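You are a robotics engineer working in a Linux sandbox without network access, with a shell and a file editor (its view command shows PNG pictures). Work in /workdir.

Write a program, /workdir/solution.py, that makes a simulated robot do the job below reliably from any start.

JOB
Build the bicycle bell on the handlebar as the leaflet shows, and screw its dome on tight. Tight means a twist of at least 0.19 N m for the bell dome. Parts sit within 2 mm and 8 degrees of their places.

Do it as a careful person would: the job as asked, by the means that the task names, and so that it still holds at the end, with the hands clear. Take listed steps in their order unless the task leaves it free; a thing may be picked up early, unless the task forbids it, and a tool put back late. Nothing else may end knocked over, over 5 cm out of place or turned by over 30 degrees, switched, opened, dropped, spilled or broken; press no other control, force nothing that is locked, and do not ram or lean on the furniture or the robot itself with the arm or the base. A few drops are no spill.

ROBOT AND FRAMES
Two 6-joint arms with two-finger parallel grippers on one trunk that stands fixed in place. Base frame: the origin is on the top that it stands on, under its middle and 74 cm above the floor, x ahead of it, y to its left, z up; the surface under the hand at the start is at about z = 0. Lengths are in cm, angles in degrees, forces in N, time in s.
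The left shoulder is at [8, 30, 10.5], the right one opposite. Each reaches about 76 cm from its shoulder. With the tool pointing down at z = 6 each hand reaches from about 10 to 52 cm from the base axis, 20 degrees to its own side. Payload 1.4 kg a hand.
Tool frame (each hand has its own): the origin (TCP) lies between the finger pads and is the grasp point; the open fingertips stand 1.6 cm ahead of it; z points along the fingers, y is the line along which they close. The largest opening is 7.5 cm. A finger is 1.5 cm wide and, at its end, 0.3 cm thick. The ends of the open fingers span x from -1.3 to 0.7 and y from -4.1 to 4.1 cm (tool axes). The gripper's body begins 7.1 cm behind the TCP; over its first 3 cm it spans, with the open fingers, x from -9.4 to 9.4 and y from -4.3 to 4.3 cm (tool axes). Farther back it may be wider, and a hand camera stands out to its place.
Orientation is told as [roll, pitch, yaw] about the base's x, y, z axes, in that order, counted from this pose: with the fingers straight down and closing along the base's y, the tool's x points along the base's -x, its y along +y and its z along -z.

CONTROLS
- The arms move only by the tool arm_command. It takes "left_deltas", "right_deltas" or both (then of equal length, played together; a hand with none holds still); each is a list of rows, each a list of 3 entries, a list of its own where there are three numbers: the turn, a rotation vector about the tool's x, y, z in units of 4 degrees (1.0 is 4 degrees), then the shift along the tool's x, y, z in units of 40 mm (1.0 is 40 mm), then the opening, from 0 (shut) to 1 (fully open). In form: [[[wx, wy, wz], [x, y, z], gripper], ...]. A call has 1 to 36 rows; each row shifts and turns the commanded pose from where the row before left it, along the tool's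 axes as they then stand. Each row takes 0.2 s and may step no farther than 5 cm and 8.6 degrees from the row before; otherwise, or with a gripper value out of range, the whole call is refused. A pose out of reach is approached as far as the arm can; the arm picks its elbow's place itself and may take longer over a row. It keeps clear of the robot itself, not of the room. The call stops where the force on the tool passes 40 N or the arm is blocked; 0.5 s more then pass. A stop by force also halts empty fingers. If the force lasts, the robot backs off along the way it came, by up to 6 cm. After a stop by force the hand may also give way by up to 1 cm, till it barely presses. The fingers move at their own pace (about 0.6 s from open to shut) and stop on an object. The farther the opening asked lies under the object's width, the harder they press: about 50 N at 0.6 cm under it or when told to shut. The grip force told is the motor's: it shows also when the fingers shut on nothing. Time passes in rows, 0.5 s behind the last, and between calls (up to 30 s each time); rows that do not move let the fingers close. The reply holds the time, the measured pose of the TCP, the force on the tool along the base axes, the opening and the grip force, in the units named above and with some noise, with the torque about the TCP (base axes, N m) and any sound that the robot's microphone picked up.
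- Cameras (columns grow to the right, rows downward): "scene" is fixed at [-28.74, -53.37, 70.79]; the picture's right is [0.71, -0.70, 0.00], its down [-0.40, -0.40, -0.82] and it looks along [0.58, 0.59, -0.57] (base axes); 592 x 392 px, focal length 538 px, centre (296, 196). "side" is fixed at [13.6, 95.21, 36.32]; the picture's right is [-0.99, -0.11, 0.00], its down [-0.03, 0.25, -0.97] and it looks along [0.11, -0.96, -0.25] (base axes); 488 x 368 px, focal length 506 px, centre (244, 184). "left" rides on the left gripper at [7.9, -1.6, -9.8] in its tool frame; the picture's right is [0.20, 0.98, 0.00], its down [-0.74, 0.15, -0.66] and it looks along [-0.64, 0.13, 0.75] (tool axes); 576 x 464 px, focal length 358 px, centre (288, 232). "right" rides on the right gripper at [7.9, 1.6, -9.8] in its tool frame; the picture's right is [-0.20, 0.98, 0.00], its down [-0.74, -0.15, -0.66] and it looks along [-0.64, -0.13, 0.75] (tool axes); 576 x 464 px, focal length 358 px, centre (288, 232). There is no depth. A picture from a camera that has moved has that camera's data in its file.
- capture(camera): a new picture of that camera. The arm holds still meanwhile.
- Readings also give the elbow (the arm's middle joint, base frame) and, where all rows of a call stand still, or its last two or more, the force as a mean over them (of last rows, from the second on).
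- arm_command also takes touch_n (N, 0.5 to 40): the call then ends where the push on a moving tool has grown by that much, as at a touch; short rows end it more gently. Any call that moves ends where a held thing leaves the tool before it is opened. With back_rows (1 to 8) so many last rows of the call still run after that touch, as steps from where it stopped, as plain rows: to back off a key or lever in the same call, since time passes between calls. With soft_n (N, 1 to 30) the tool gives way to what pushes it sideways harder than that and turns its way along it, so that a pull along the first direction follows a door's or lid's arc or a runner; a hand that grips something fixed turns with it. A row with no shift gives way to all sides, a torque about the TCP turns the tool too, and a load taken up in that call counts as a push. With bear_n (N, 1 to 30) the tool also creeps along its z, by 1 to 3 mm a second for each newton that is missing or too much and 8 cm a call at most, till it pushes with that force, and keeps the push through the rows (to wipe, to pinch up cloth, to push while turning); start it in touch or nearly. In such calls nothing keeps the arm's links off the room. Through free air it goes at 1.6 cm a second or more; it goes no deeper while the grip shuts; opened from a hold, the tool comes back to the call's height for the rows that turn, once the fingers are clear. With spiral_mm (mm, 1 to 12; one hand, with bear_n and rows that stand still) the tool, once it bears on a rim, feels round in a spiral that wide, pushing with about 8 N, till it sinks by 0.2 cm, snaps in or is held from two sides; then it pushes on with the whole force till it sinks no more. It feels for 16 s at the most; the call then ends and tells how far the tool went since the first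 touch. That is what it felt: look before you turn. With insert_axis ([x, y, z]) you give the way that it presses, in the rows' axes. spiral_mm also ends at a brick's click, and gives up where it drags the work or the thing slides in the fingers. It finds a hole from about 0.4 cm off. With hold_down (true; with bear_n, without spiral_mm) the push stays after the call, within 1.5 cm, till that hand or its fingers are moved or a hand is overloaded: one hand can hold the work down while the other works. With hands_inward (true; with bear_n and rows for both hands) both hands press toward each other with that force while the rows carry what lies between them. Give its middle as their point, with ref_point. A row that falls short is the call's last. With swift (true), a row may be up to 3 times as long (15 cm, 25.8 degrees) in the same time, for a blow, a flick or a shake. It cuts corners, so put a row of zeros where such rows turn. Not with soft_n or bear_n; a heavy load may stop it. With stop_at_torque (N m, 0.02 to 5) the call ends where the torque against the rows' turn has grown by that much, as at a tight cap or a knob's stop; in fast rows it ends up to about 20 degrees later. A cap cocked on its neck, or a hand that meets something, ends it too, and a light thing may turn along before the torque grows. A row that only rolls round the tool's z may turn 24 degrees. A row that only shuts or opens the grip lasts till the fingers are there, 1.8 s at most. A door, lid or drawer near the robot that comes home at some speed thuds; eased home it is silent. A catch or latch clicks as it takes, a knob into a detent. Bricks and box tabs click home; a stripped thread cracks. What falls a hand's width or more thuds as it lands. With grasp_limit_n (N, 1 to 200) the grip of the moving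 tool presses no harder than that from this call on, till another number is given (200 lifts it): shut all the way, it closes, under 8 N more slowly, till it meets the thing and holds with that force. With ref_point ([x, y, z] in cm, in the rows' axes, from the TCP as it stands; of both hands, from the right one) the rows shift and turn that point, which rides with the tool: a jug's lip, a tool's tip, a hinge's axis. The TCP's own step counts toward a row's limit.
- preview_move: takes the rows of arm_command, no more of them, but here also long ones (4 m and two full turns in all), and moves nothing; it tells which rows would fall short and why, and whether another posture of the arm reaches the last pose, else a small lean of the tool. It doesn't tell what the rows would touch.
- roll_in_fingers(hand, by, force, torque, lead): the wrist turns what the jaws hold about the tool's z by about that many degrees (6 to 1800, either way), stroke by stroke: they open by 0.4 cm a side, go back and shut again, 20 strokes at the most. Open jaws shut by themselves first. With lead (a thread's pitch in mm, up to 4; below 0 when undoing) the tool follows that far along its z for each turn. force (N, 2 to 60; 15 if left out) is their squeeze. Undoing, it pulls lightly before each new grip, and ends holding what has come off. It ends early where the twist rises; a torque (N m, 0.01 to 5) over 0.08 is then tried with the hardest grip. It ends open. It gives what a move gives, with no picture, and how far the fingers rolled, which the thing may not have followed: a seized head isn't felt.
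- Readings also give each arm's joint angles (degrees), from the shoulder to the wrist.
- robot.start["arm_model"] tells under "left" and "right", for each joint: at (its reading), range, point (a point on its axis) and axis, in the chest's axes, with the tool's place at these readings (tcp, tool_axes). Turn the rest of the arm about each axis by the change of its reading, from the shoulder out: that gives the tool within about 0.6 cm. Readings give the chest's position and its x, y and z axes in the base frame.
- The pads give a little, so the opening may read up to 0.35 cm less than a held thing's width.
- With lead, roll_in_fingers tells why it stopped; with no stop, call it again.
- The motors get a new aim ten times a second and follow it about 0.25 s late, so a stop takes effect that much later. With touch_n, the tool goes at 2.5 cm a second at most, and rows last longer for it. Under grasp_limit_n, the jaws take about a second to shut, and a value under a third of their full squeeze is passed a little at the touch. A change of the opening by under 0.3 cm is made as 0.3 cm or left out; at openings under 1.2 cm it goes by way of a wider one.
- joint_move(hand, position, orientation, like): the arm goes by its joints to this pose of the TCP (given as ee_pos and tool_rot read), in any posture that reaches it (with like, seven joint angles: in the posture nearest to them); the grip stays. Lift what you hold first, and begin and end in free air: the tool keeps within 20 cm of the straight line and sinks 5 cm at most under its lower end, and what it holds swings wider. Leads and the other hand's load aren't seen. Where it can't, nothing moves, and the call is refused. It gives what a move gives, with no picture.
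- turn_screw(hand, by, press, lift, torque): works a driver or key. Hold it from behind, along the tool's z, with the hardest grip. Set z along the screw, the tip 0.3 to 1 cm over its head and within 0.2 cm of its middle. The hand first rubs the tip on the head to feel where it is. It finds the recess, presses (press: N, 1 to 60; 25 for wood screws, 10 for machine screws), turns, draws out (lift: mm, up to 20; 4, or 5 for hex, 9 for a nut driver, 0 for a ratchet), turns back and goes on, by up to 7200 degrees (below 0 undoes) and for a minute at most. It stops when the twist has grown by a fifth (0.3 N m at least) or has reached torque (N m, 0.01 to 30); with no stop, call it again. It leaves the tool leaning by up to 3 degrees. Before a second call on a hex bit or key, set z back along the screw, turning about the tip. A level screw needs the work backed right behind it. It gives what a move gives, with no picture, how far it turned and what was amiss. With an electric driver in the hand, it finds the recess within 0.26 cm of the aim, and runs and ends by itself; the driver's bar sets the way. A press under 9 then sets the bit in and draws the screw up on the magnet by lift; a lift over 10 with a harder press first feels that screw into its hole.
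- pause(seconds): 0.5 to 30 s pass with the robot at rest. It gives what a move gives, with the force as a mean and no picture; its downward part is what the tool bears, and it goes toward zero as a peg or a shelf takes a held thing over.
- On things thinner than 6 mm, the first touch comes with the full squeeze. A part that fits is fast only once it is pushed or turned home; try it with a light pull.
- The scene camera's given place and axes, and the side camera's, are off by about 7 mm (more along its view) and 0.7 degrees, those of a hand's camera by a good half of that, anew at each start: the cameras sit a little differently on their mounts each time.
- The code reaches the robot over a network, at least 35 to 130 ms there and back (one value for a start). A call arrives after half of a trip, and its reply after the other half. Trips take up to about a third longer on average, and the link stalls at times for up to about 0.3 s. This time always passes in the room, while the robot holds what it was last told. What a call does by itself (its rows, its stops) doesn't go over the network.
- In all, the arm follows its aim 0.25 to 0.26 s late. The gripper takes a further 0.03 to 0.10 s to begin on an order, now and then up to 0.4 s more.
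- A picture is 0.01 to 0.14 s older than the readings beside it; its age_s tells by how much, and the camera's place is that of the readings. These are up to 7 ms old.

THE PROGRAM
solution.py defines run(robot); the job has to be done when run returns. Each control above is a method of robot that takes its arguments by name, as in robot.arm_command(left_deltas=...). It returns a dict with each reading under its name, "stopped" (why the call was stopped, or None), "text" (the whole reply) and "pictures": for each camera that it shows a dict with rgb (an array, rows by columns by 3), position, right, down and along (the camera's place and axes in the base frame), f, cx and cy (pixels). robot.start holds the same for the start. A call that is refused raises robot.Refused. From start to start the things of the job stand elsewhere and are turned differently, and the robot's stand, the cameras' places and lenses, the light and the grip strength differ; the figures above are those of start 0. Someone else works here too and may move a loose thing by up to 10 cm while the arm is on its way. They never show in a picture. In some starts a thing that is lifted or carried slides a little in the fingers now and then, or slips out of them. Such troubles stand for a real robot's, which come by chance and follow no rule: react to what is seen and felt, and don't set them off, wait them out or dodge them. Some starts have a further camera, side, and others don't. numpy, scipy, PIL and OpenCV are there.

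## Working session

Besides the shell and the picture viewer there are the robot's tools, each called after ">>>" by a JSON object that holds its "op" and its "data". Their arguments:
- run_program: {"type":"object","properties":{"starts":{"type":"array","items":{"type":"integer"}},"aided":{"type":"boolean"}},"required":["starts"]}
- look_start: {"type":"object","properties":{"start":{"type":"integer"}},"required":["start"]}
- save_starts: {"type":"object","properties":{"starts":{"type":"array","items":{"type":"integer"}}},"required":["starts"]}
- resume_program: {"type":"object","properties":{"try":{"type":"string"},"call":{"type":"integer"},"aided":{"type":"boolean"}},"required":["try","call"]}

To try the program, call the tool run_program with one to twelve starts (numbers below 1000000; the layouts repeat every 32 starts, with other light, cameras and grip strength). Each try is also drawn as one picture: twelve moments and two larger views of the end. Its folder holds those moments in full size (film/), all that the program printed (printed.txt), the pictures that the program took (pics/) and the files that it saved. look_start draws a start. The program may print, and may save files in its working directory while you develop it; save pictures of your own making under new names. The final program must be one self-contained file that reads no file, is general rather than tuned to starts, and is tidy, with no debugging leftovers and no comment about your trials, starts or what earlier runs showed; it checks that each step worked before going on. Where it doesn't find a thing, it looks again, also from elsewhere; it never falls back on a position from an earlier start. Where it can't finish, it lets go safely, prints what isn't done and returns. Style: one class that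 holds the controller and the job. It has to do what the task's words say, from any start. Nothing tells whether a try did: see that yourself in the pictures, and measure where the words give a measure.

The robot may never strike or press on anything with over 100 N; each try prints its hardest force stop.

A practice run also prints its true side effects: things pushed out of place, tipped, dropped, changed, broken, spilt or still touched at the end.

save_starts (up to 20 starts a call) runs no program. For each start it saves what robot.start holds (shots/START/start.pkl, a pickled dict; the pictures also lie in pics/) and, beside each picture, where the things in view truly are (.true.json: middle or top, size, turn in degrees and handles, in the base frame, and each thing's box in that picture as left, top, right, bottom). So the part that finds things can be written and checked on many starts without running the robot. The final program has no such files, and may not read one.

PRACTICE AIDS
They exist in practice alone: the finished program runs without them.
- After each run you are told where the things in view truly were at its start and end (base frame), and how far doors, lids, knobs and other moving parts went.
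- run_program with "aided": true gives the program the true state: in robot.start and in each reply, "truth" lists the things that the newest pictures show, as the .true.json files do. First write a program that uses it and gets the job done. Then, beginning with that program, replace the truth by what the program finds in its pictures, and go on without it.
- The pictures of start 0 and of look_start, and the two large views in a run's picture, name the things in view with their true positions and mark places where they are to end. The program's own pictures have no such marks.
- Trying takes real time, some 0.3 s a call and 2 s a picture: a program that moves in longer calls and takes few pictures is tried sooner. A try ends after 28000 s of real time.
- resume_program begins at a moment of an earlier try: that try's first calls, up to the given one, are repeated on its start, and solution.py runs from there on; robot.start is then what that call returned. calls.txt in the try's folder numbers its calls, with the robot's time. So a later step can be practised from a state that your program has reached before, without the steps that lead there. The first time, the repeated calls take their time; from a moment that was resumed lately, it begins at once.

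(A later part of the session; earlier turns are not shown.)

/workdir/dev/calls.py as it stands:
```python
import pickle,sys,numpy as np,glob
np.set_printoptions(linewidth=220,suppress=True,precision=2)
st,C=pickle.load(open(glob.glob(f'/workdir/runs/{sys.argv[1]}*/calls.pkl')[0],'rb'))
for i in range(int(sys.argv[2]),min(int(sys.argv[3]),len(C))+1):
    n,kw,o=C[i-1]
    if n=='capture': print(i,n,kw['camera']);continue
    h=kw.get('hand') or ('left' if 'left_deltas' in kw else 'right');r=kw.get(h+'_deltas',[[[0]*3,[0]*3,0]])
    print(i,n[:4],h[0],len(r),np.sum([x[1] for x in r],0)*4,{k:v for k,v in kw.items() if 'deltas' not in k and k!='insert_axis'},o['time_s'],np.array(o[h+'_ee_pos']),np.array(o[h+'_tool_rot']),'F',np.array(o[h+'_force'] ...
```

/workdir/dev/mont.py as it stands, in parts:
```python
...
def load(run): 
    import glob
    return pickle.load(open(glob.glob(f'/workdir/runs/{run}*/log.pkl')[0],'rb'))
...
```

```bash
cd /workdir/dev; cut -c1-220 ../runs/033_start77/log.txt | grep -v "rests" | head -30; python calls.py 033_start77 26 34; grep -v rests ../runs/033_start83/log.txt | head -24 | cut -c1-220;  python calls.py 033_start83 30 47
```

```text
  51.4 #28 spotted bridge 0.79 1.0 [ 1.39 -0.81 19.39 46.14 28.9   0.16]
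  51.4 #28 spotted striker 0.64 1.0 [-1.12 -1.61 94.91 45.72 10.17  0.03]
  51.4 #28 spotted dome 0.52 0.53 [ 1.5   4.92 -6.84  6.48  6.5  -0.09]
   [31 arm_command] STOP stopped in row 5 (right hand): the arm was blocked; the commanded pose is now the measured one []
  67.8 #31 TROUBLE stopped in row 5 (right hand): the arm was blocked; the commanded pose is now the measured one
 119.1 #59 spotted gear 0.53 1.0 [  18.96  -50.3  -129.68   32.59   13.13    1.06]
   [62 arm_command] STOP stopped in row 6 (right hand): the arm was blocked (forearm on something outside); the commanded pose is now the measured one []
 137.2 #62 TROUBLE stopped in row 6 (right hand): the arm was blocked (forearm on something outside); the commanded pose is now the measured one
26 capture right
27 arm_ r 9 [-2.4   2.01  0.  ] {} 51.4 [ 27.48 -12.1   14.9 ] [  0.3  -0.1 149.8] F [-1.3 -1.1 -1. ] T [0.03 0.02 0.  ] 7.49 0.0 
28 capture right
29 arm_ r 19 [32.62 13.6   1.01] {} 65.4 [ 20.65 -43.49  13.39] [-1.9 -1.4 37.4] F [ 0.3 -0.2  0. ] T [-0.01 -0.01  0.05] 7.49 0.0 
30 capture right
31 arm_ r 10 [-19.01  -0.13   3.6 ] {} 67.8 [ 25.36 -43.35  14.06] [-1.4 -2.1 22.3] F [-1.   0.6  0.3] T [ 0.01  0.02 -0.02] 7.49 0.1 stopped in row 5 (right hand): the arm was blocked; the commanded pose is now the measured one
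32 arm_ r 1 [0 0 0] {} 68.5 [ 25.39 -43.31  14.06] [-1.4 -2.1 22.3] F [-0.4  0.5 -0.1] T [ 0.05  0.06 -0.02] 7.49 0.1 
33 arm_ r 1 [-0.01 -0.   -0.4 ] {} 69.4 [ 25.39 -43.27  14.38] [-1.3 -2.1 22.3] F [-0.5 -0.1 -1.4] T [ 0.01 -0.03  0.  ] 7.49 0.1 
34 arm_ r 8 [ 0.94  9.04 -0.13] {} 71.6 [ 23.45 -34.37  14.36] [  0.5  -3.2 -13.6] F [0.7 0.1 0. ] T [ 0.02 -0.03  0.04] 7.49 0.0 
  50.6 #28 spotted lever 0.78 1.0 [  0.22  -1.28 116.74  23.12   8.92   0.07]
  50.6 #28 spotted bridge 0.84 1.0 [ 0.29 -3.58 46.36 42.81 28.51  0.31]
  50.6 #28 spotted striker 0.49 1.0 [ -65.16 -165.92   -0.69   50.05   39.27    1.33]
  50.6 #28 spotted gear 0.53 1.0 [  44.75 -105.03  -96.08   31.52   14.15    1.79]
  50.6 #28 spotted dome 0.64 0.43 [-1.9   3.7   0.43  8.07 11.98 -0.17]
  50.6 #28 plan lever left stop 1 total 0.76 efforts 0.27 0.49 pick [   0.      0.   -168.26   23.07    8.87    1.98] put [   0.     -0.   -106.32   28.75   10.49    9.28] w 0.89
  74.6 #31 anchor bell 0.49 0.27 [-0.04 -0.   -0.04 -0.06 -0.05  0.05]
  74.6 #31 hover lever [ 0.    0.    0.28  0.32 -0.02  0.02  0.01  0.02] 0.91 [-0.    0.    2.39  0.82 -0.4   0.  ]
  74.6 #31 TROUBLE the lever is no longer where it was
  84.4 #37 spotted lever 0.8 0.88 [ -1.56   1.25 134.97  24.82   2.3    0.19]
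  84.4 #37 plan lever right stop 13 total 2.83 efforts 0.78 0.48 pick [-22.81  10.4  129.37  22.92   4.48   1.9 ] put [  5.93  19.41 -33.65  17.05  -8.72   1.9 ] w 1.68
 101.0 #40 anchor bell 0.24 0.67 [ 0.04  0.01 -0.52  0.44 -0.07  0.21]
 101.0 #40 hover lever [ 0.64  0.71 -2.37 -3.53 -0.49 -0.03 -0.02  0.31] 0.26 [-0.05 -0.09  0.08  0.21  0.67  0.03]
 105.5 #42 lower bears [ 3.2   5.55 -2.71 -0.33  0.88 -5.52] 0.2 23.4
 106.3 #43 touch [-0.5   0.5  -0.24] -5.52 drift [ 0.    0.    0.    0.    0.   -0.03]
   [45 arm_command] STOP stopped in row 8 (right hand): the force on the tool passed its limit at 42 N (the readings are from after the stop); the commanded pose is now the measured one []
 109.8 #45 TROUBLE stopped in row 8 (right hand): the force on the tool passed its limit at 42 N (the readings are from after the stop); the commanded pose is now the measured one
 115.2 #49 spotted lever 0.7 0.85 [ -0.47  -1.78 134.66  24.91   3.     0.09]
 115.2 #49 plan lever right stop 13 total 3.43 efforts 1.66 0.19 pick [-11.4    5.23 130.27  23.     5.24   1.97] put [  2.97   9.7  -33.91  16.87  -8.6    1.97] w 1.68
 126.7 #51 anchor bell 0.2 0.4 [ 0.01  0.01 -0.1   0.63  0.26  0.01]
 126.7 #51 hover lever [ 0.47  0.58  0.34 -1.63 -0.96 -0.02 -0.04  0.67] 0.4 [ 0.29 -1.68  0.68  0.32 -0.28  0.71]
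 126.7 #51 plan lever right stop 13 total 6.2 efforts 4.15 0.48 pick [-22.87  10.34 129.73  23.15   5.1    1.9 ] put [  5.93  19.41 -33.65  17.05  -8.72   1.9 ] w 1.68
 134.9 #53 anchor bell 0.29 0.32 [ 0.03  0.01 -0.89  0.36 -0.02  0.24]
 134.9 #53 hover lever [ 0.65  0.74 -1.62 -2.03 -0.83 -0.01  0.01  0.28] 0.21 [-1.76 -2.06  1.12 -0.42 -0.04  0.32]
30 arm_ l 34 [-25.84   1.25   8.62] {} 74.6 [23.63  6.87  5.99] [   3.9    1.3 -170.1] F [ 1.  -1.   0.9] T [ 0.01 -0.02 -0.04] 1.84 0.1 
31 capture left
32 arm_ l 1 [0 0 0] {} 75.8 [23.7   6.9   5.98] [   3.7    1.5 -170. ] F [ 0.  -0.8  0.8] T [0.02 0.03 0.02] 2.44 0.0 
33 arm_ l 5 [ 0.08  0.17 -3.5 ] {} 77.4 [23.65  7.17  9.01] [   3.2    1.4 -170. ] F [ 0.5 -0.3 -1. ] T [-0.05 -0.01  0.  ] 2.44 0.1 
34 arm_ l 9 [ 0.73 -8.34 -4.78] {} 80.6 [20.36 15.02 13.56] [   3.8   -1.8 -127.7] F [1.  0.4 1.2] T [-0.04 -0.02 -0.03] 7.46 0.1 
35 capture left
36 arm_ l 12 [-3.21 -4.13  0.5 ] {} 84.4 [15.92 12.44 13.11] [ -0.2  -3.1 -61.6] F [0.7 0.4 1.2] T [ 0.03  0.04 -0.02] 7.46 0.1 
37 capture left
38 arm_ l 13 [ 3.69 25.11 -1.29] {} 94.0 [24.18 34.61 13.98] [-0.4 -4.2 12.5] F [-0.2 -0.2 -0.6] T [0.   0.01 0.  ] 7.46 0.0 
39 arm_ r 31 [-41.94  21.5    3.38] {} 101.0 [23.17  5.27  7.68] [ -3.6  17.6 128.9] F [-2.9 -1.8  7. ] T [ 0.06 -0.05 -0.04] 2.67 0.1 
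40 capture right
41 arm_ r 8 [-2.73 -0.1   4.59] {} 104.8 [22.9   5.36  7.18] [ -3.5  24.4 132. ] F [-6.9  5.5 25. ] T [-0.43  0.05 -0.18] 2.68 0.5 
42 arm_ r 1 [-0.36 -0.05  0.07] {} 105.5 [22.91  5.36  7.16] [ -3.3  24.2 131.8] F [-5.1  2.7 23.4] T [-0.42  0.05 -0.12] 2.68 0.3 
43 arm_ r 1 [ 0.04 -0.   -0.09] {} 106.3 [22.91  5.37  7.17] [ -3.3  24.2 131.8] F [-5.4  4.4 23.8] T [-0.45  0.06 -0.1 ] 2.68 0.3 
44 arm_ r 4 [-0.83 -0.38  1.5 ] {} 107.6 [23.02  5.33  7.05] [ -2.5  20.3 129.3] F [-8.7  2.8 29. ] T [-0.01 -0.54  0.09] 2.66 0.1 
45 arm_ r 8 [-1.58 -0.27  3.51] {} 109.8 [23.24  4.45  8.22] [ -2.6  23.3 129.4] F [-0.3  1.3  1. ] T [-0.04 -0.03 -0.01] 2.68 0.2 stopped in row 8 (right hand): the force on the tool passed its limit at 42 N (the readings are from after the stop); the commanded pose is now the measured one
46 arm_ r 1 [0 0 0] {} 110.6 [22.81  5.02  7.68] [ -2.4  21.  128.9] F [-0.8  2.2  4. ] T [ 0.02 -0.07  0.  ] 3.29 0.0 
47 arm_ r 5 [ 1.19 -0.32 -3.35] {} 112.2 [22.93  5.28  9.82] [ -8.9  17.1 126.9] F [ 0.1  0.3 -0.5] T [-0.02  0.02  0.01] 3.29 0.0 
```

View /workdir/runs/033_start77/film.png

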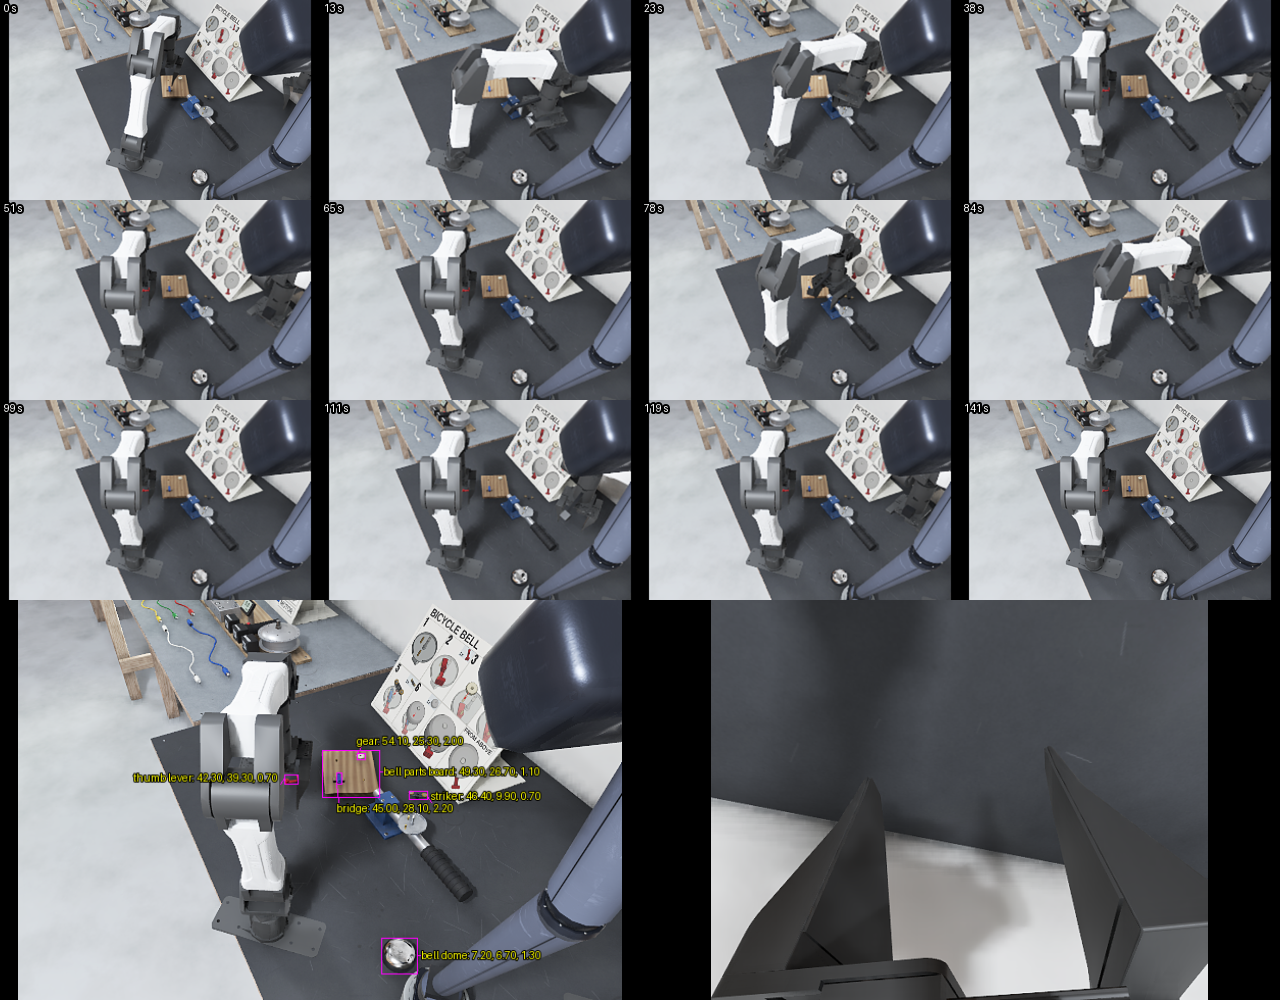

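```bash
cd /workdir/dev; grep -v rests ../runs/033_start83/log.txt | sed -n '25,60p' | cut -c1-200; echo; grep -v rests ../runs/033_start80/log.txt | sed -n '/plan bridge/,$p' | head -24 | cut -c1-200; python - <<'EOF'
import pickle,cv2,numpy as np
ims=[]
for run,ns in (('033_start83',(37,40,53)),('033_start80',(224,267,312))):
    st,C=pickle.load(open(f'/workdir/runs/{run}/calls.pkl','rb'))
    for n in ns:
        h=C[n-1][1]['camera'];ims.append(cv2.resize(C[n-1][2]['pictures'][h]['rgb'][::-1,::-1,::-1],(600,483)))
cv2.imwrite('/tmp/a.png',np.vstack([np.hstack(ims[i:i+3]) for i in range(0,len(ims),3)]))
EOF
```

```text
 143.9 #61 lower bears [-0.21  0.11 -0.06  0.01 -0.1   0.12] 0.53 4.7
 144.7 #62 touch [-0.5   0.5  -0.25] 0.12 drift [-0.03 -0.01  0.89 -0.21 -0.46 -0.55]
 148.0 #65 close lever [0.6  0.62] 0.22 [-0.02 -0.02 -0.06  0.11 -0.06  0.  ]
 148.0 #65 true TRUE dz 0.01 free 0.35 tilt 0
 152.8 #71 lower free [-0.02 -0.02  0.05 -0.07 -0.03  0.01]
 153.7 #72 grip 1.59 38.0
 153.7 #72 off [-0.   -0.17  0.   -0.02  0.   -0.01]
 155.2 #73 tight route [-3.42 -2.6  -1.02 -1.01 -1.   -0.9 ]
   [74 arm_command] STOP stopped in row 7 (right hand): the held thing left the tool; the commanded pose is now the measured one []
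 157.4 #74 TROUBLE the lever has slipped out of the fingers
 162.7 #78 spotted lever 0.7 1.0 [  1.6   -1.25 161.07  19.86   5.97   0.1 ]
 162.7 #78 plan lever left stop 1 total 0.55 efforts 0.1 0.45 pick [  -0.      0.   -138.92   19.87    5.98    1.97] put [   0.     -0.   -121.32   28.73   10.49    9.28] w 0.89
 175.7 #81 anchor bell 0.53 0.04 [-0.    0.   -0.05 -0.11 -0.13  0.05]
 175.7 #81 hover lever [  0.24   0.26 -14.73  -5.19   4.54  -0.04  -0.12  -0.18] 0.88 [-0.39  0.19  0.51  0.   -1.17  0.02]
 175.7 #81 spotted lever 0.78 0.93 [  2.49   0.71 159.69  19.1    5.17   0.06]
 175.7 #81 plan lever left stop 1 total 0.55 efforts 0.16 0.39 pick [  -8.74   -4.52 -125.05   19.15    5.25    1.97] put [  -7.42   -5.56 -106.13   28.8    10.67    9.28] w 0.89
 179.6 #83 anchor bell 0.28 0.01 [-0.    0.    0.24 -0.66 -0.59  0.07]
 179.6 #83 hover lever [ 0.73  0.74 -0.69  0.67 -0.23  0.02  0.03  0.05] 1.0 [0.1  0.15 0.88 0.13 0.09 0.12]
 188.6 #91 lower bears [ 0.09 -0.01 -0.01 -0.04  0.06 -0.13] 0.63 6.2
 189.4 #92 touch [ 0.    0.   -0.32] -0.13 drift [ 0.    0.    0.    0.    0.   -0.11]
 190.7 #94 close lever [0.66 0.66] 0.95 [ 0.18  0.03 -0.43 -0.04  0.15 -0.  ]
 190.7 #94 true TRUE dz 0.01 free -0.03 tilt 0
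 195.6 #100 lower free [-0.14 -0.06  0.01  0.05  0.02  0.07]
 196.5 #101 grip 0.7 53.3
 196.5 #101 off [-0.    0.02  0.    0.03  0.   -0.1 ]
 202.7 #105 anchor bell 0.68 0.61 [-0.93  0.13 -0.09  0.01 -0.08 -0.01]
 202.7 #105 hold lever [0.75 0.76] [-0.09  0.7  -0.85 -0.   -0.03  0.  ] TRUE dz -0.13 free -0.03 tilt 0
 202.7 #105 line up 3.3 [-1.34 -1.08 -0.74  0.18  0.02  0.06]
 207.5 #111 anchor bell 0.62 0.56 [ 0.37 -0.03  0.05 -0.01 -0.02 -0.04]
 207.5 #111 hold lever [0.76 0.76] [-0.08  0.33 -0.39  0.   -0.    0.  ] TRUE dz -0.14 free -0.04 tilt 2
 207.5 #111 line up 1.68 [ 0.06  0.27 -0.28 -0.06 -0.04  0.04]
 215.6 #121 lower bears [ 0.08 -0.01 -0.05  0.   -0.06 -0.04] 0.61 3.7
 216.4 #123 anchor bell 0.61 0.57 [-0.15 -0.08  0.05  0.01  0.05 -0.01]
 216.4 #123 hold lever [0.73 0.73] [ 0.02  0.34 -0.15 -0.   -0.    0.  ] TRUE dz -0.20 free -0.03 tilt 2
 216.4 #123 home? [-0.28 -0.52 -0.21  0.03 -0.04 -0.11]
 219.4 #126 anchor bell 0.62 0.62 [ 0.07  0.23 -0.14 -0.04 -0.05  0.04]

 277.9 #187 plan bridge right stop 1 total 0.68 efforts 0.13 0.55 pick [  0.    -0.   -20.13  17.18   8.6    3.7 ] put [ -0.    -0.   133.17  30.55 -15.34   9.8 ] w 3.52
 283.6 #189 anchor board 0.72 0.81 [ 0.04  0.08  0.35 -0.05 -0.05  0.18]
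 283.6 #189 hover bridge [ 0.82  0.83 -1.64 -1.66 -0.36  0.02 -0.02 -0.04] 1.0 [-0.09 -0.27 -0.29 -0.12  0.1  -0.03]
 290.1 #195 lower bears [-0.07  0.17  0.   -0.03 -0.05 -0.17] 0.39 4.3
 290.9 #196 touch [ 0.   0.  -0.9] -0.17 drift [-0.04 -0.08 -0.35 -0.01  0.18 -0.17]
 292.5 #198 close bridge [0.71 0.73] 1.0 [ 0.08 -0.13  0.42 -0.03  0.05 -0.  ]
 292.5 #198 true TRUE dz 0.02 free -0.13 tilt 0
 298.1 #205 lower free [-0.16  0.13  0.03 -0.09 -0.05 -0.04]
 300.0 #206 grip 3.38 57.6
 300.0 #206 off [-0.    0.07 -0.    0.04 -0.   -0.17]
 308.9 #211 anchor bell 0.43 0.8 [-0.02  0.78 -0.23  0.14 -0.12 -0.1 ]
 308.9 #211 hold bridge [0.49 0.73] [-2.58  9.41 -1.52  0.07 -0.02  0.  ] TRUE dz 0.01 free -0.16 tilt 1
 308.9 #211 line up 3.3 [ 8.66  5.34 -1.57  0.15  0.06 -0.11]
 311.2 #214 anchor bell 0.29 0.8 [ 0.52 -0.15  0.44 -0.07  0.1  -0.17]
 311.2 #214 hold bridge [0.6  0.59] [-0.    0.47  0.25  0.   -0.01  0.  ] TRUE dz -0.15 free -0.11 tilt 9
 311.2 #214 line up 3.3 [ 0.89 -0.    0.78 -0.2   0.14 -0.06]
 312.5 #216 anchor bell 0.32 0.84 [-0.   -0.13  0.13 -0.03  0.07  0.03]
 312.5 #216 hold bridge [0.59 0.59] [ 0.05  0.2   0.2  -0.    0.    0.  ] TRUE dz -0.12 free -0.04 tilt 9
 312.5 #216 line up 3.3 [ 0.3   0.41  0.65 -0.13  0.02 -0.01]
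 314.9 #219 anchor bell 0.31 0.7 [-0.28  0.75 -0.35  0.05 -0.08  0.1 ]
 314.9 #219 hold bridge [0.36 0.41] [ 0.04  0.46  0.18 -0.01  0.01  0.  ] TRUE dz 0.01 free 0.13 tilt 10
 314.9 #219 line up 1.68 [-0.04  1.09  0.08  0.13 -0.08  0.1 ]
 318.5 #224 anchor bell 0.24 0.69 [-0.05 -0.22  0.16 -0.05  0.03  0.06]
 318.5 #224 TROUBLE the base of the bell is not to be seen
```

View /tmp/a.png

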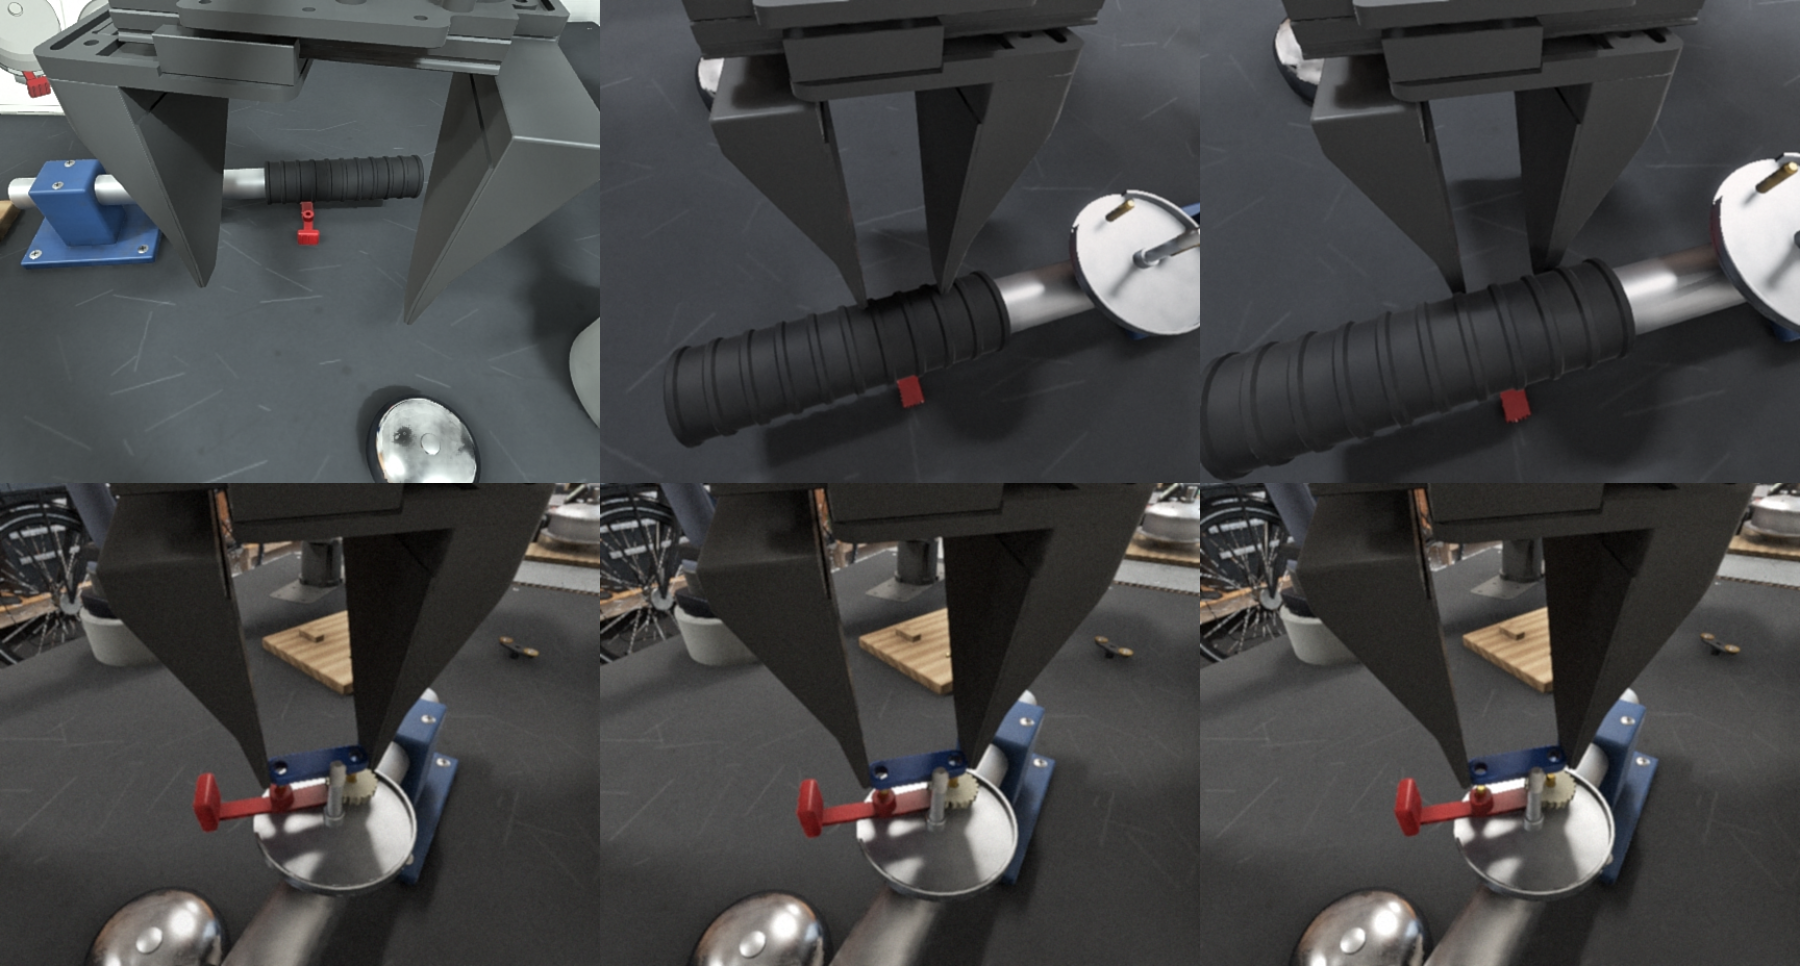

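```bash
cd /workdir; wc -l dev/p*.py; cat dev/p1_geometry.py dev/p2_shapes.py
```

```text
  139 dev/p1_geometry.py
  121 dev/p2_shapes.py
  231 dev/p3_vision.py
  165 dev/p4_arm.py
  995 dev/p5_job.py
 1651 total
"""Builds the bicycle bell: lever, gear, bridge and striker go on their pins, then the dome is screwed on.

Lengths are in cm, angles in degrees, poses are 4x4 matrices in the base frame unless told otherwise.
Things are found and measured by fitting the edges of simple solid models to the hand cameras' pictures.
"""
from itertools import product
from types import SimpleNamespace as NS

import cv2
import numpy as np
from numpy.linalg import inv, norm
from scipy.optimize import least_squares
from scipy.spatial.transform import Rotation

# ---------------------------------------------------------------------------------------------- poses

X, Y, Z = np.eye(3)


def unit(v):
    return v / np.maximum(norm(v, axis=-1, keepdims=True), 1e-12)


def pose(turn=(0, 0, 0), shift=(0, 0, 0)):
    """The pose with this rotation vector and shift; both may be stacked."""
    turn, shift = np.broadcast_arrays(np.array(turn, float), np.array(shift, float))
    T = np.zeros(turn.shape[:-1] + (4, 4))
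    T[..., :3, :3] = Rotation.from_rotvec(turn.reshape(-1, 3), degrees=True).as_matrix().reshape(turn.shape + (3,))
    T[..., :3, 3] = shift
    T[..., 3, 3] = 1
    return T


def twist(T):
    """The rotation vector and the shift of a pose, as six numbers."""
    turn = Rotation.from_matrix(T[..., :3, :3].reshape(-1, 3, 3)).as_rotvec(degrees=True)
    return np.concatenate([turn.reshape(T.shape[:-2] + (3,)), T[..., :3, 3]], -1)


def nudged(T, step):
    """T turned about its own origin and shifted, both along the outer axes."""
    out = pose(step[..., :3]) @ T
    out[..., :3, 3] = T[..., :3, 3] + step[..., 3:]
    return out


def gap(goal, T):
    """The step that nudges T to the goal."""
    return np.concatenate([twist(goal @ inv(T))[..., :3], goal[..., :3, 3] - T[..., :3, 3]], -1)


def shifted(T, shift):
    return pose(shift=shift) @ T


def carry(T, points):
    points = np.asarray(points, float)
    moved = points @ np.swapaxes(T[..., :3, :3], -1, -2)
    return moved + (T[..., None, :3, 3] if points.ndim > 1 else T[..., :3, 3])


def angle(a, b):
    return np.degrees(np.arccos(np.clip((unit(a) * unit(b)).sum(-1), -1, 1)))


def heading(v):
    return np.degrees(np.arctan2(v[..., 1], v[..., 0]))


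def wrap(degrees):
    return (degrees + 180) % 360 - 180


# --------------------------------------------------------------------------------------------- shapes

def arc(radius, start=0, end=360, count=20, at=(0, 0)):
    a = np.radians(np.linspace(start, end, count, endpoint=end - start < 360))
    return np.c_[np.cos(a), np.sin(a)] * radius + at


def oblong(x, y, corner=0., at=(0, 0)):
    """A rectangle of these half sizes with rounded corners."""
    return np.concatenate([arc(max(corner, 1e-3), 90 * i, 90 * i + 90, 5 if corner > .2 else 2,
                               (sx * (x - corner + 1e-3), sy * (y - corner + 1e-3)))
                           for i, (sx, sy) in enumerate([(1, 1), (-1, 1), (-1, -1), (1, -1)])]) + at


def loft(layers, paint, T=np.eye(4), kind='solid', trust=1., step=.07):
    """A body through outlines at rising heights, with points strewn along its edges.

    A 'solid' is convex, hides what is behind it and is in the way; a 'hole', a 'trim' and a 'mirror' only show edges.
    """
    V = carry(T, [np.c_[outline, np.full(len(outline), z)] for outline, z in layers])
    W = np.roll(V, -1, 1)
    sides = unit(np.cross(W[1:] - V[:-1], V[1:] - W[:-1])) * (-1 if kind == 'hole' else 1)
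    caps = np.array([-T[:3, 2], T[:3, 2]])
    faces = np.concatenate([np.broadcast_to(caps[0], V[:1].shape), sides, np.broadcast_to(caps[1], V[:1].shape)])

    def flat(*arrays):
        return np.concatenate([a.reshape(-1, 3) for a in arrays])

    starts, spans = flat(V, V[:-1]), flat(W - V, V[1:] - V[:-1])
    counts = np.ceil(norm(spans, axis=1) / step - .1).astype(int)
    edge = np.repeat(np.arange(len(counts)), counts)
    share = np.concatenate([(np.arange(n) + .5) / n for n in counts if n])
    normals = flat(sides, caps)
    solid = NS(corners=flat(V), normals=normals, offsets=(normals * flat(V[:-1], V[[0, -1], 0])).sum(1))
    return NS(solids=[solid] * (kind == 'solid'), corners=flat(V),
              points=starts[edge] + spans[edge] * share[:, None], runs=spans[edge] / counts[edge, None],
              face_a=flat(faces[:-1], np.roll(sides, 1, 1))[edge], face_b=flat(faces[1:], sides)[edge],
              paint=np.full(len(edge), PAINTS.index(paint)), trust=np.full(len(edge), trust),
              hole=np.full(len(edge), kind == 'hole'), mirror=np.full(len(edge), kind == 'mirror'))


def prism(outline, low, high, paint, **options):
    return loft([(outline, low), (outline, high)], paint, **options)


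def lathe(profile, paint, at=(0, 0), **options):
    return loft([(arc(r, count=36 if profile[0][0] > .9 else 16, at=at), z) for r, z in profile], paint, **options)


def disc(radius, low, high, paint, at=(0, 0), **options):
    return lathe([(radius, low), (radius, high)], paint, at, **options)


def bore(radius, low, high, at=(0, 0), **options):
    return disc(radius, low, high, 'plain', at, kind='hole', **options)


def shape(*bodies):
    whole = NS(solids=[solid for b in bodies for solid in b.solids])
    for key in ('corners', 'points', 'runs', 'face_a', 'face_b', 'paint', 'trust', 'hole', 'mirror'):
        setattr(whole, key, np.concatenate([getattr(b, key) for b in bodies]))
    whole.crease = (whole.face_a * whole.face_b).sum(1) < .6
    return whole


PAINTS = ['plain', 'red', 'blue', 'brass', 'wood', 'ivory', 'bright']

TABLE_TO_FLOOR = 7.3  # height of the bell base's floor over the table
LEVER_PIN, GEAR_PIN, PIN_TOP, POST_TOP = np.array([-1.905, -.405]), np.array([0, 1.36]), 1.23, 2.7
PIN_LINE = heading(GEAR_PIN - LEVER_PIN)
STANDS = {'gear': (4, 3, 1.6), 'bridge': (3.5, 2.8, 2.)}  # where these parts are served, from the board's middle
BOARD_TOP = 1.2
DOME_RADIUS = 2.88
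LEAFLET_LEAN = 28


def bell_shape():
    """The bell's base on its handlebar and bracket; the origin is the middle of its floor, y points to the bracket."""
    bracket, along_bar = pose(shift=[0, 8.55, 0]), pose([-90, 0, 0], [0, 0, -2.23])
    rim = np.r_[arc(2.81, -134, 166, 40), arc(2.69, 166, -134, 40)]
    return shape(
        disc(2.81, -.1, 0, 'plain', trust=.5), disc(2.4, -.4, 0, 'plain', trust=0., step=1),
        prism(rim, 0, .33, 'plain', kind='trim', step=.15),
        *[lathe([(.18, 0), (.18, PIN_TOP - .07), (.11, PIN_TOP)], 'brass', at, trust=2.)
          for at in (LEVER_PIN, GEAR_PIN)],
        disc(.36, 0, .4, 'plain'), lathe([(.23, .4), (.23, POST_TOP - .08), (.15, POST_TOP)], 'plain', trust=2.),
        prism(oblong(3, 5), -TABLE_TO_FLOOR, -6.47, 'blue', T=bracket, trust=.3, step=.25),
        prism(oblong(1.74, 1.83), -6.47, -.64, 'blue', T=bracket, trust=.3, step=.25),
        *[disc(.42, -6.47, -6.45, 'plain', (x, y), T=bracket, kind='trim', step=.2)
          for x, y in product((-2.33, 2.33), (-4.13, 4.13))],
        *[disc(.35, -.64, -.62, 'plain', (x, 0), T=bracket, kind='trim', step=.2) for x in (-1.2, 1.2)],
        disc(1.11, -4, 12.47, 'plain', T=along_bar, trust=.5, step=.25),
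        disc(1.55, -15.5, -4, 'plain', T=along_bar, trust=.05, step=.5))


def lever_shape():
    """The origin is the bottom of the hub's hole, x points to the thumb pad."""
    bend = pose([0, 0, -4])
    pad = [(oblong(.294 - cut, .838 - cut, .13 - cut, (2.58, 0)), z)
           for cut, z in ((.07, .07), (0, .14), (0, 1.3), (.07, 1.37))]
    return shape(prism(np.array([(-2.16, -.5), (0, -.44), (0, .44), (-2.16, .5)]), 0, .2, 'red'),
                 prism(oblong(1.2, .35, at=(1.2, 0)), 0, .2, 'red', T=bend), loft(pad, 'red', T=bend),
                 disc(.43, 0, .75, 'red'), bore(.213, 0, .75))


def striker_shape():
    weights = [body for x in (-1.52, 1.52) for body in (disc(.625, 1.23, 1.35, 'brass', (x, 0), trust=2.),
                                                        disc(.29, 1.35, 1.44, 'plain', (x, 0)))]
    return shape(prism(oblong(1.985, .58, .58), .96, 1.16, 'plain'), disc(.39, 0, .96, 'plain'),
                 bore(.255, 0, 1.16), *weights)


def dome_shape():
    def profile(count):
        return [(DOME_RADIUS, 0), *(arc(1, 0, 81, count) ** .74 * [DOME_RADIUS, 1.7] + [0, .87])]

    return shape(lathe(profile(4), 'plain', trust=0., step=1), lathe(profile(22), 'plain', kind='mirror', step=.25),
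                 disc(.47, 2.53, 2.62, 'plain', trust=2.), bore(DOME_RADIUS - .14, 0, .87, step=.25))


def board_shape():
    stands = [disc(.55, BOARD_TOP, 1.6, 'plain', at, trust=0., step=1) for at in product((-3.7, 3.7), (-2.9, 2.9))]
    return shape(prism(oblong(7.5, 6.2), 0, BOARD_TOP, 'wood', step=.3), *stands)


def leaflet_shape():
    """Drawn a little too large; the origin is the middle of its front foot, x points away from the reader."""
    top = oblong(1.5, 23.5, at=(26.5 * np.tan(np.radians(LEAFLET_LEAN)), 0))
    return shape(loft([(oblong(11, 23.5, at=(9.65, 0)), 0), (top, 27.5)], 'bright', step=9))


FINGER = np.array([(-7.1, -9.4, 2.4), (-5.8, -6.9, 2.2), (-4.2, -5.41, 1.77), (-2.9, -4.43, 1.3), (-1.6, -3.39, .81),
                   (-.6, -2.55, .56), (.2, -1.87, .48), (1, -1.09, .37), (1.6, -.44, .29)])  # z, far edge, thickness


def finger_shape(opening, T=np.eye(4)):
    """Both fingers and the palm of a tool at T, as they show; they touch a little farther out."""
    bodies = [prism(oblong(4.5, 5, at=(-4.1, 0)), -10, -7.1, 'plain', T=T, trust=0., step=9)]
    for side in (1, -1):
        layers = []
        for z, far, thick in FINGER:
            near, pad = .564 + .013 * (1.6 - z), opening / 2 - .012 + .047 * (1.6 - z)
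            outline = np.array([(far, pad), (near, pad), (near, pad + thick), (far, pad + min(thick, .45))])
            layers.append(((outline * [1, side])[::side], z - .12))
        for pair in zip(layers, layers[1:]):
            body = loft(pair, 'plain', T=T, step=.12)
            lengthwise, at_tip = np.abs(unit(body.runs) @ T[:3, 2]) > .3, carry(inv(T), body.points)[:, 2] > 1.47
            body.trust *= lengthwise & (pair[0][1] > -4.5) | at_tip
            bodies.append(body)
    return shape(*bodies)


SHAPES = {
    'bell': bell_shape(), 'board': board_shape(), 'leaflet': leaflet_shape(), 'lever': lever_shape(),
    'gear': shape(disc(.95, .5, .8, 'ivory'), disc(.39, 0, .5, 'plain', trust=.5), bore(.206, 0, .8, trust=3.)),
    'bridge': shape(prism(oblong(1.76, .46, .46), 0, .42, 'blue'), *[bore(.22, 0, .42, (x, 0)) for x in (-1.3, 1.3)]),
    'striker': striker_shape(), 'dome': dome_shape(),
}

# How a thing is spotted: the paint and the area of its patch, how far from the patch its anchor may be,
# the yaws that look different, the ways it may lie (roll and pitch), and how well its edges have to match.
UPRIGHT = (0, 0)
LOOKS = {
    'bell': NS(paint='blue', area=(12, 200), anchor=(0, 8.55, -4.3), span=3, yaws=360, rests=[UPRIGHT], match=.25),
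    'board': NS(paint='wood', area=(50, 400), anchor=(0, 0, 1.2), span=4, yaws=180, rests=[UPRIGHT], match=.6),
    'lever': NS(paint='red', area=(1, 12), anchor=(.6, 0, .4), span=1, yaws=360,
                rests=[UPRIGHT, (90, -6), (-90, -2), (180, -12)], match=.5),
    'gear': NS(paint='ivory', area=(.6, 5), anchor=(0, 0, .7), span=.5, yaws=1,
               rests=[UPRIGHT, (42, 0), (90, 0), (180, 0)], match=.5),
    'bridge': NS(paint='blue', area=(.8, 7), anchor=(0, 0, .3), span=.7, yaws=180,
                 rests=[UPRIGHT, (90, 0)], match=.6),
    'striker': NS(paint='brass', area=(.02, 3), anchor=(1.52, 0, 1.3), span=.8, yaws=360,
                  rests=[UPRIGHT, (0, 31), (79, 0), (180, 0)], match=.45),
    'dome': NS(paint='ivory', area=(2, 40), anchor=(0, 0, 1.5), span=1.8, yaws=1,
               rests=[UPRIGHT, (180, 0)], match=.3),
}


def lying(name, rest, floor=0.):
    """A thing's pose when it lies in this way on a floor of this height."""
    T = pose(Y * rest[1]) @ pose(X * rest[0])
    return shifted(T, Z * (floor - carry(T, SHAPES[name].corners)[:, 2].min()))


def in_hand(body):
    """A shape as it looks between the fingers, which shade its ivory and fill its mirror."""
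    paint = np.where(body.paint == PAINTS.index('ivory'), 0, body.paint)
    return NS(**{**vars(body), 'paint': paint, 'mirror': np.zeros_like(body.mirror)})
```

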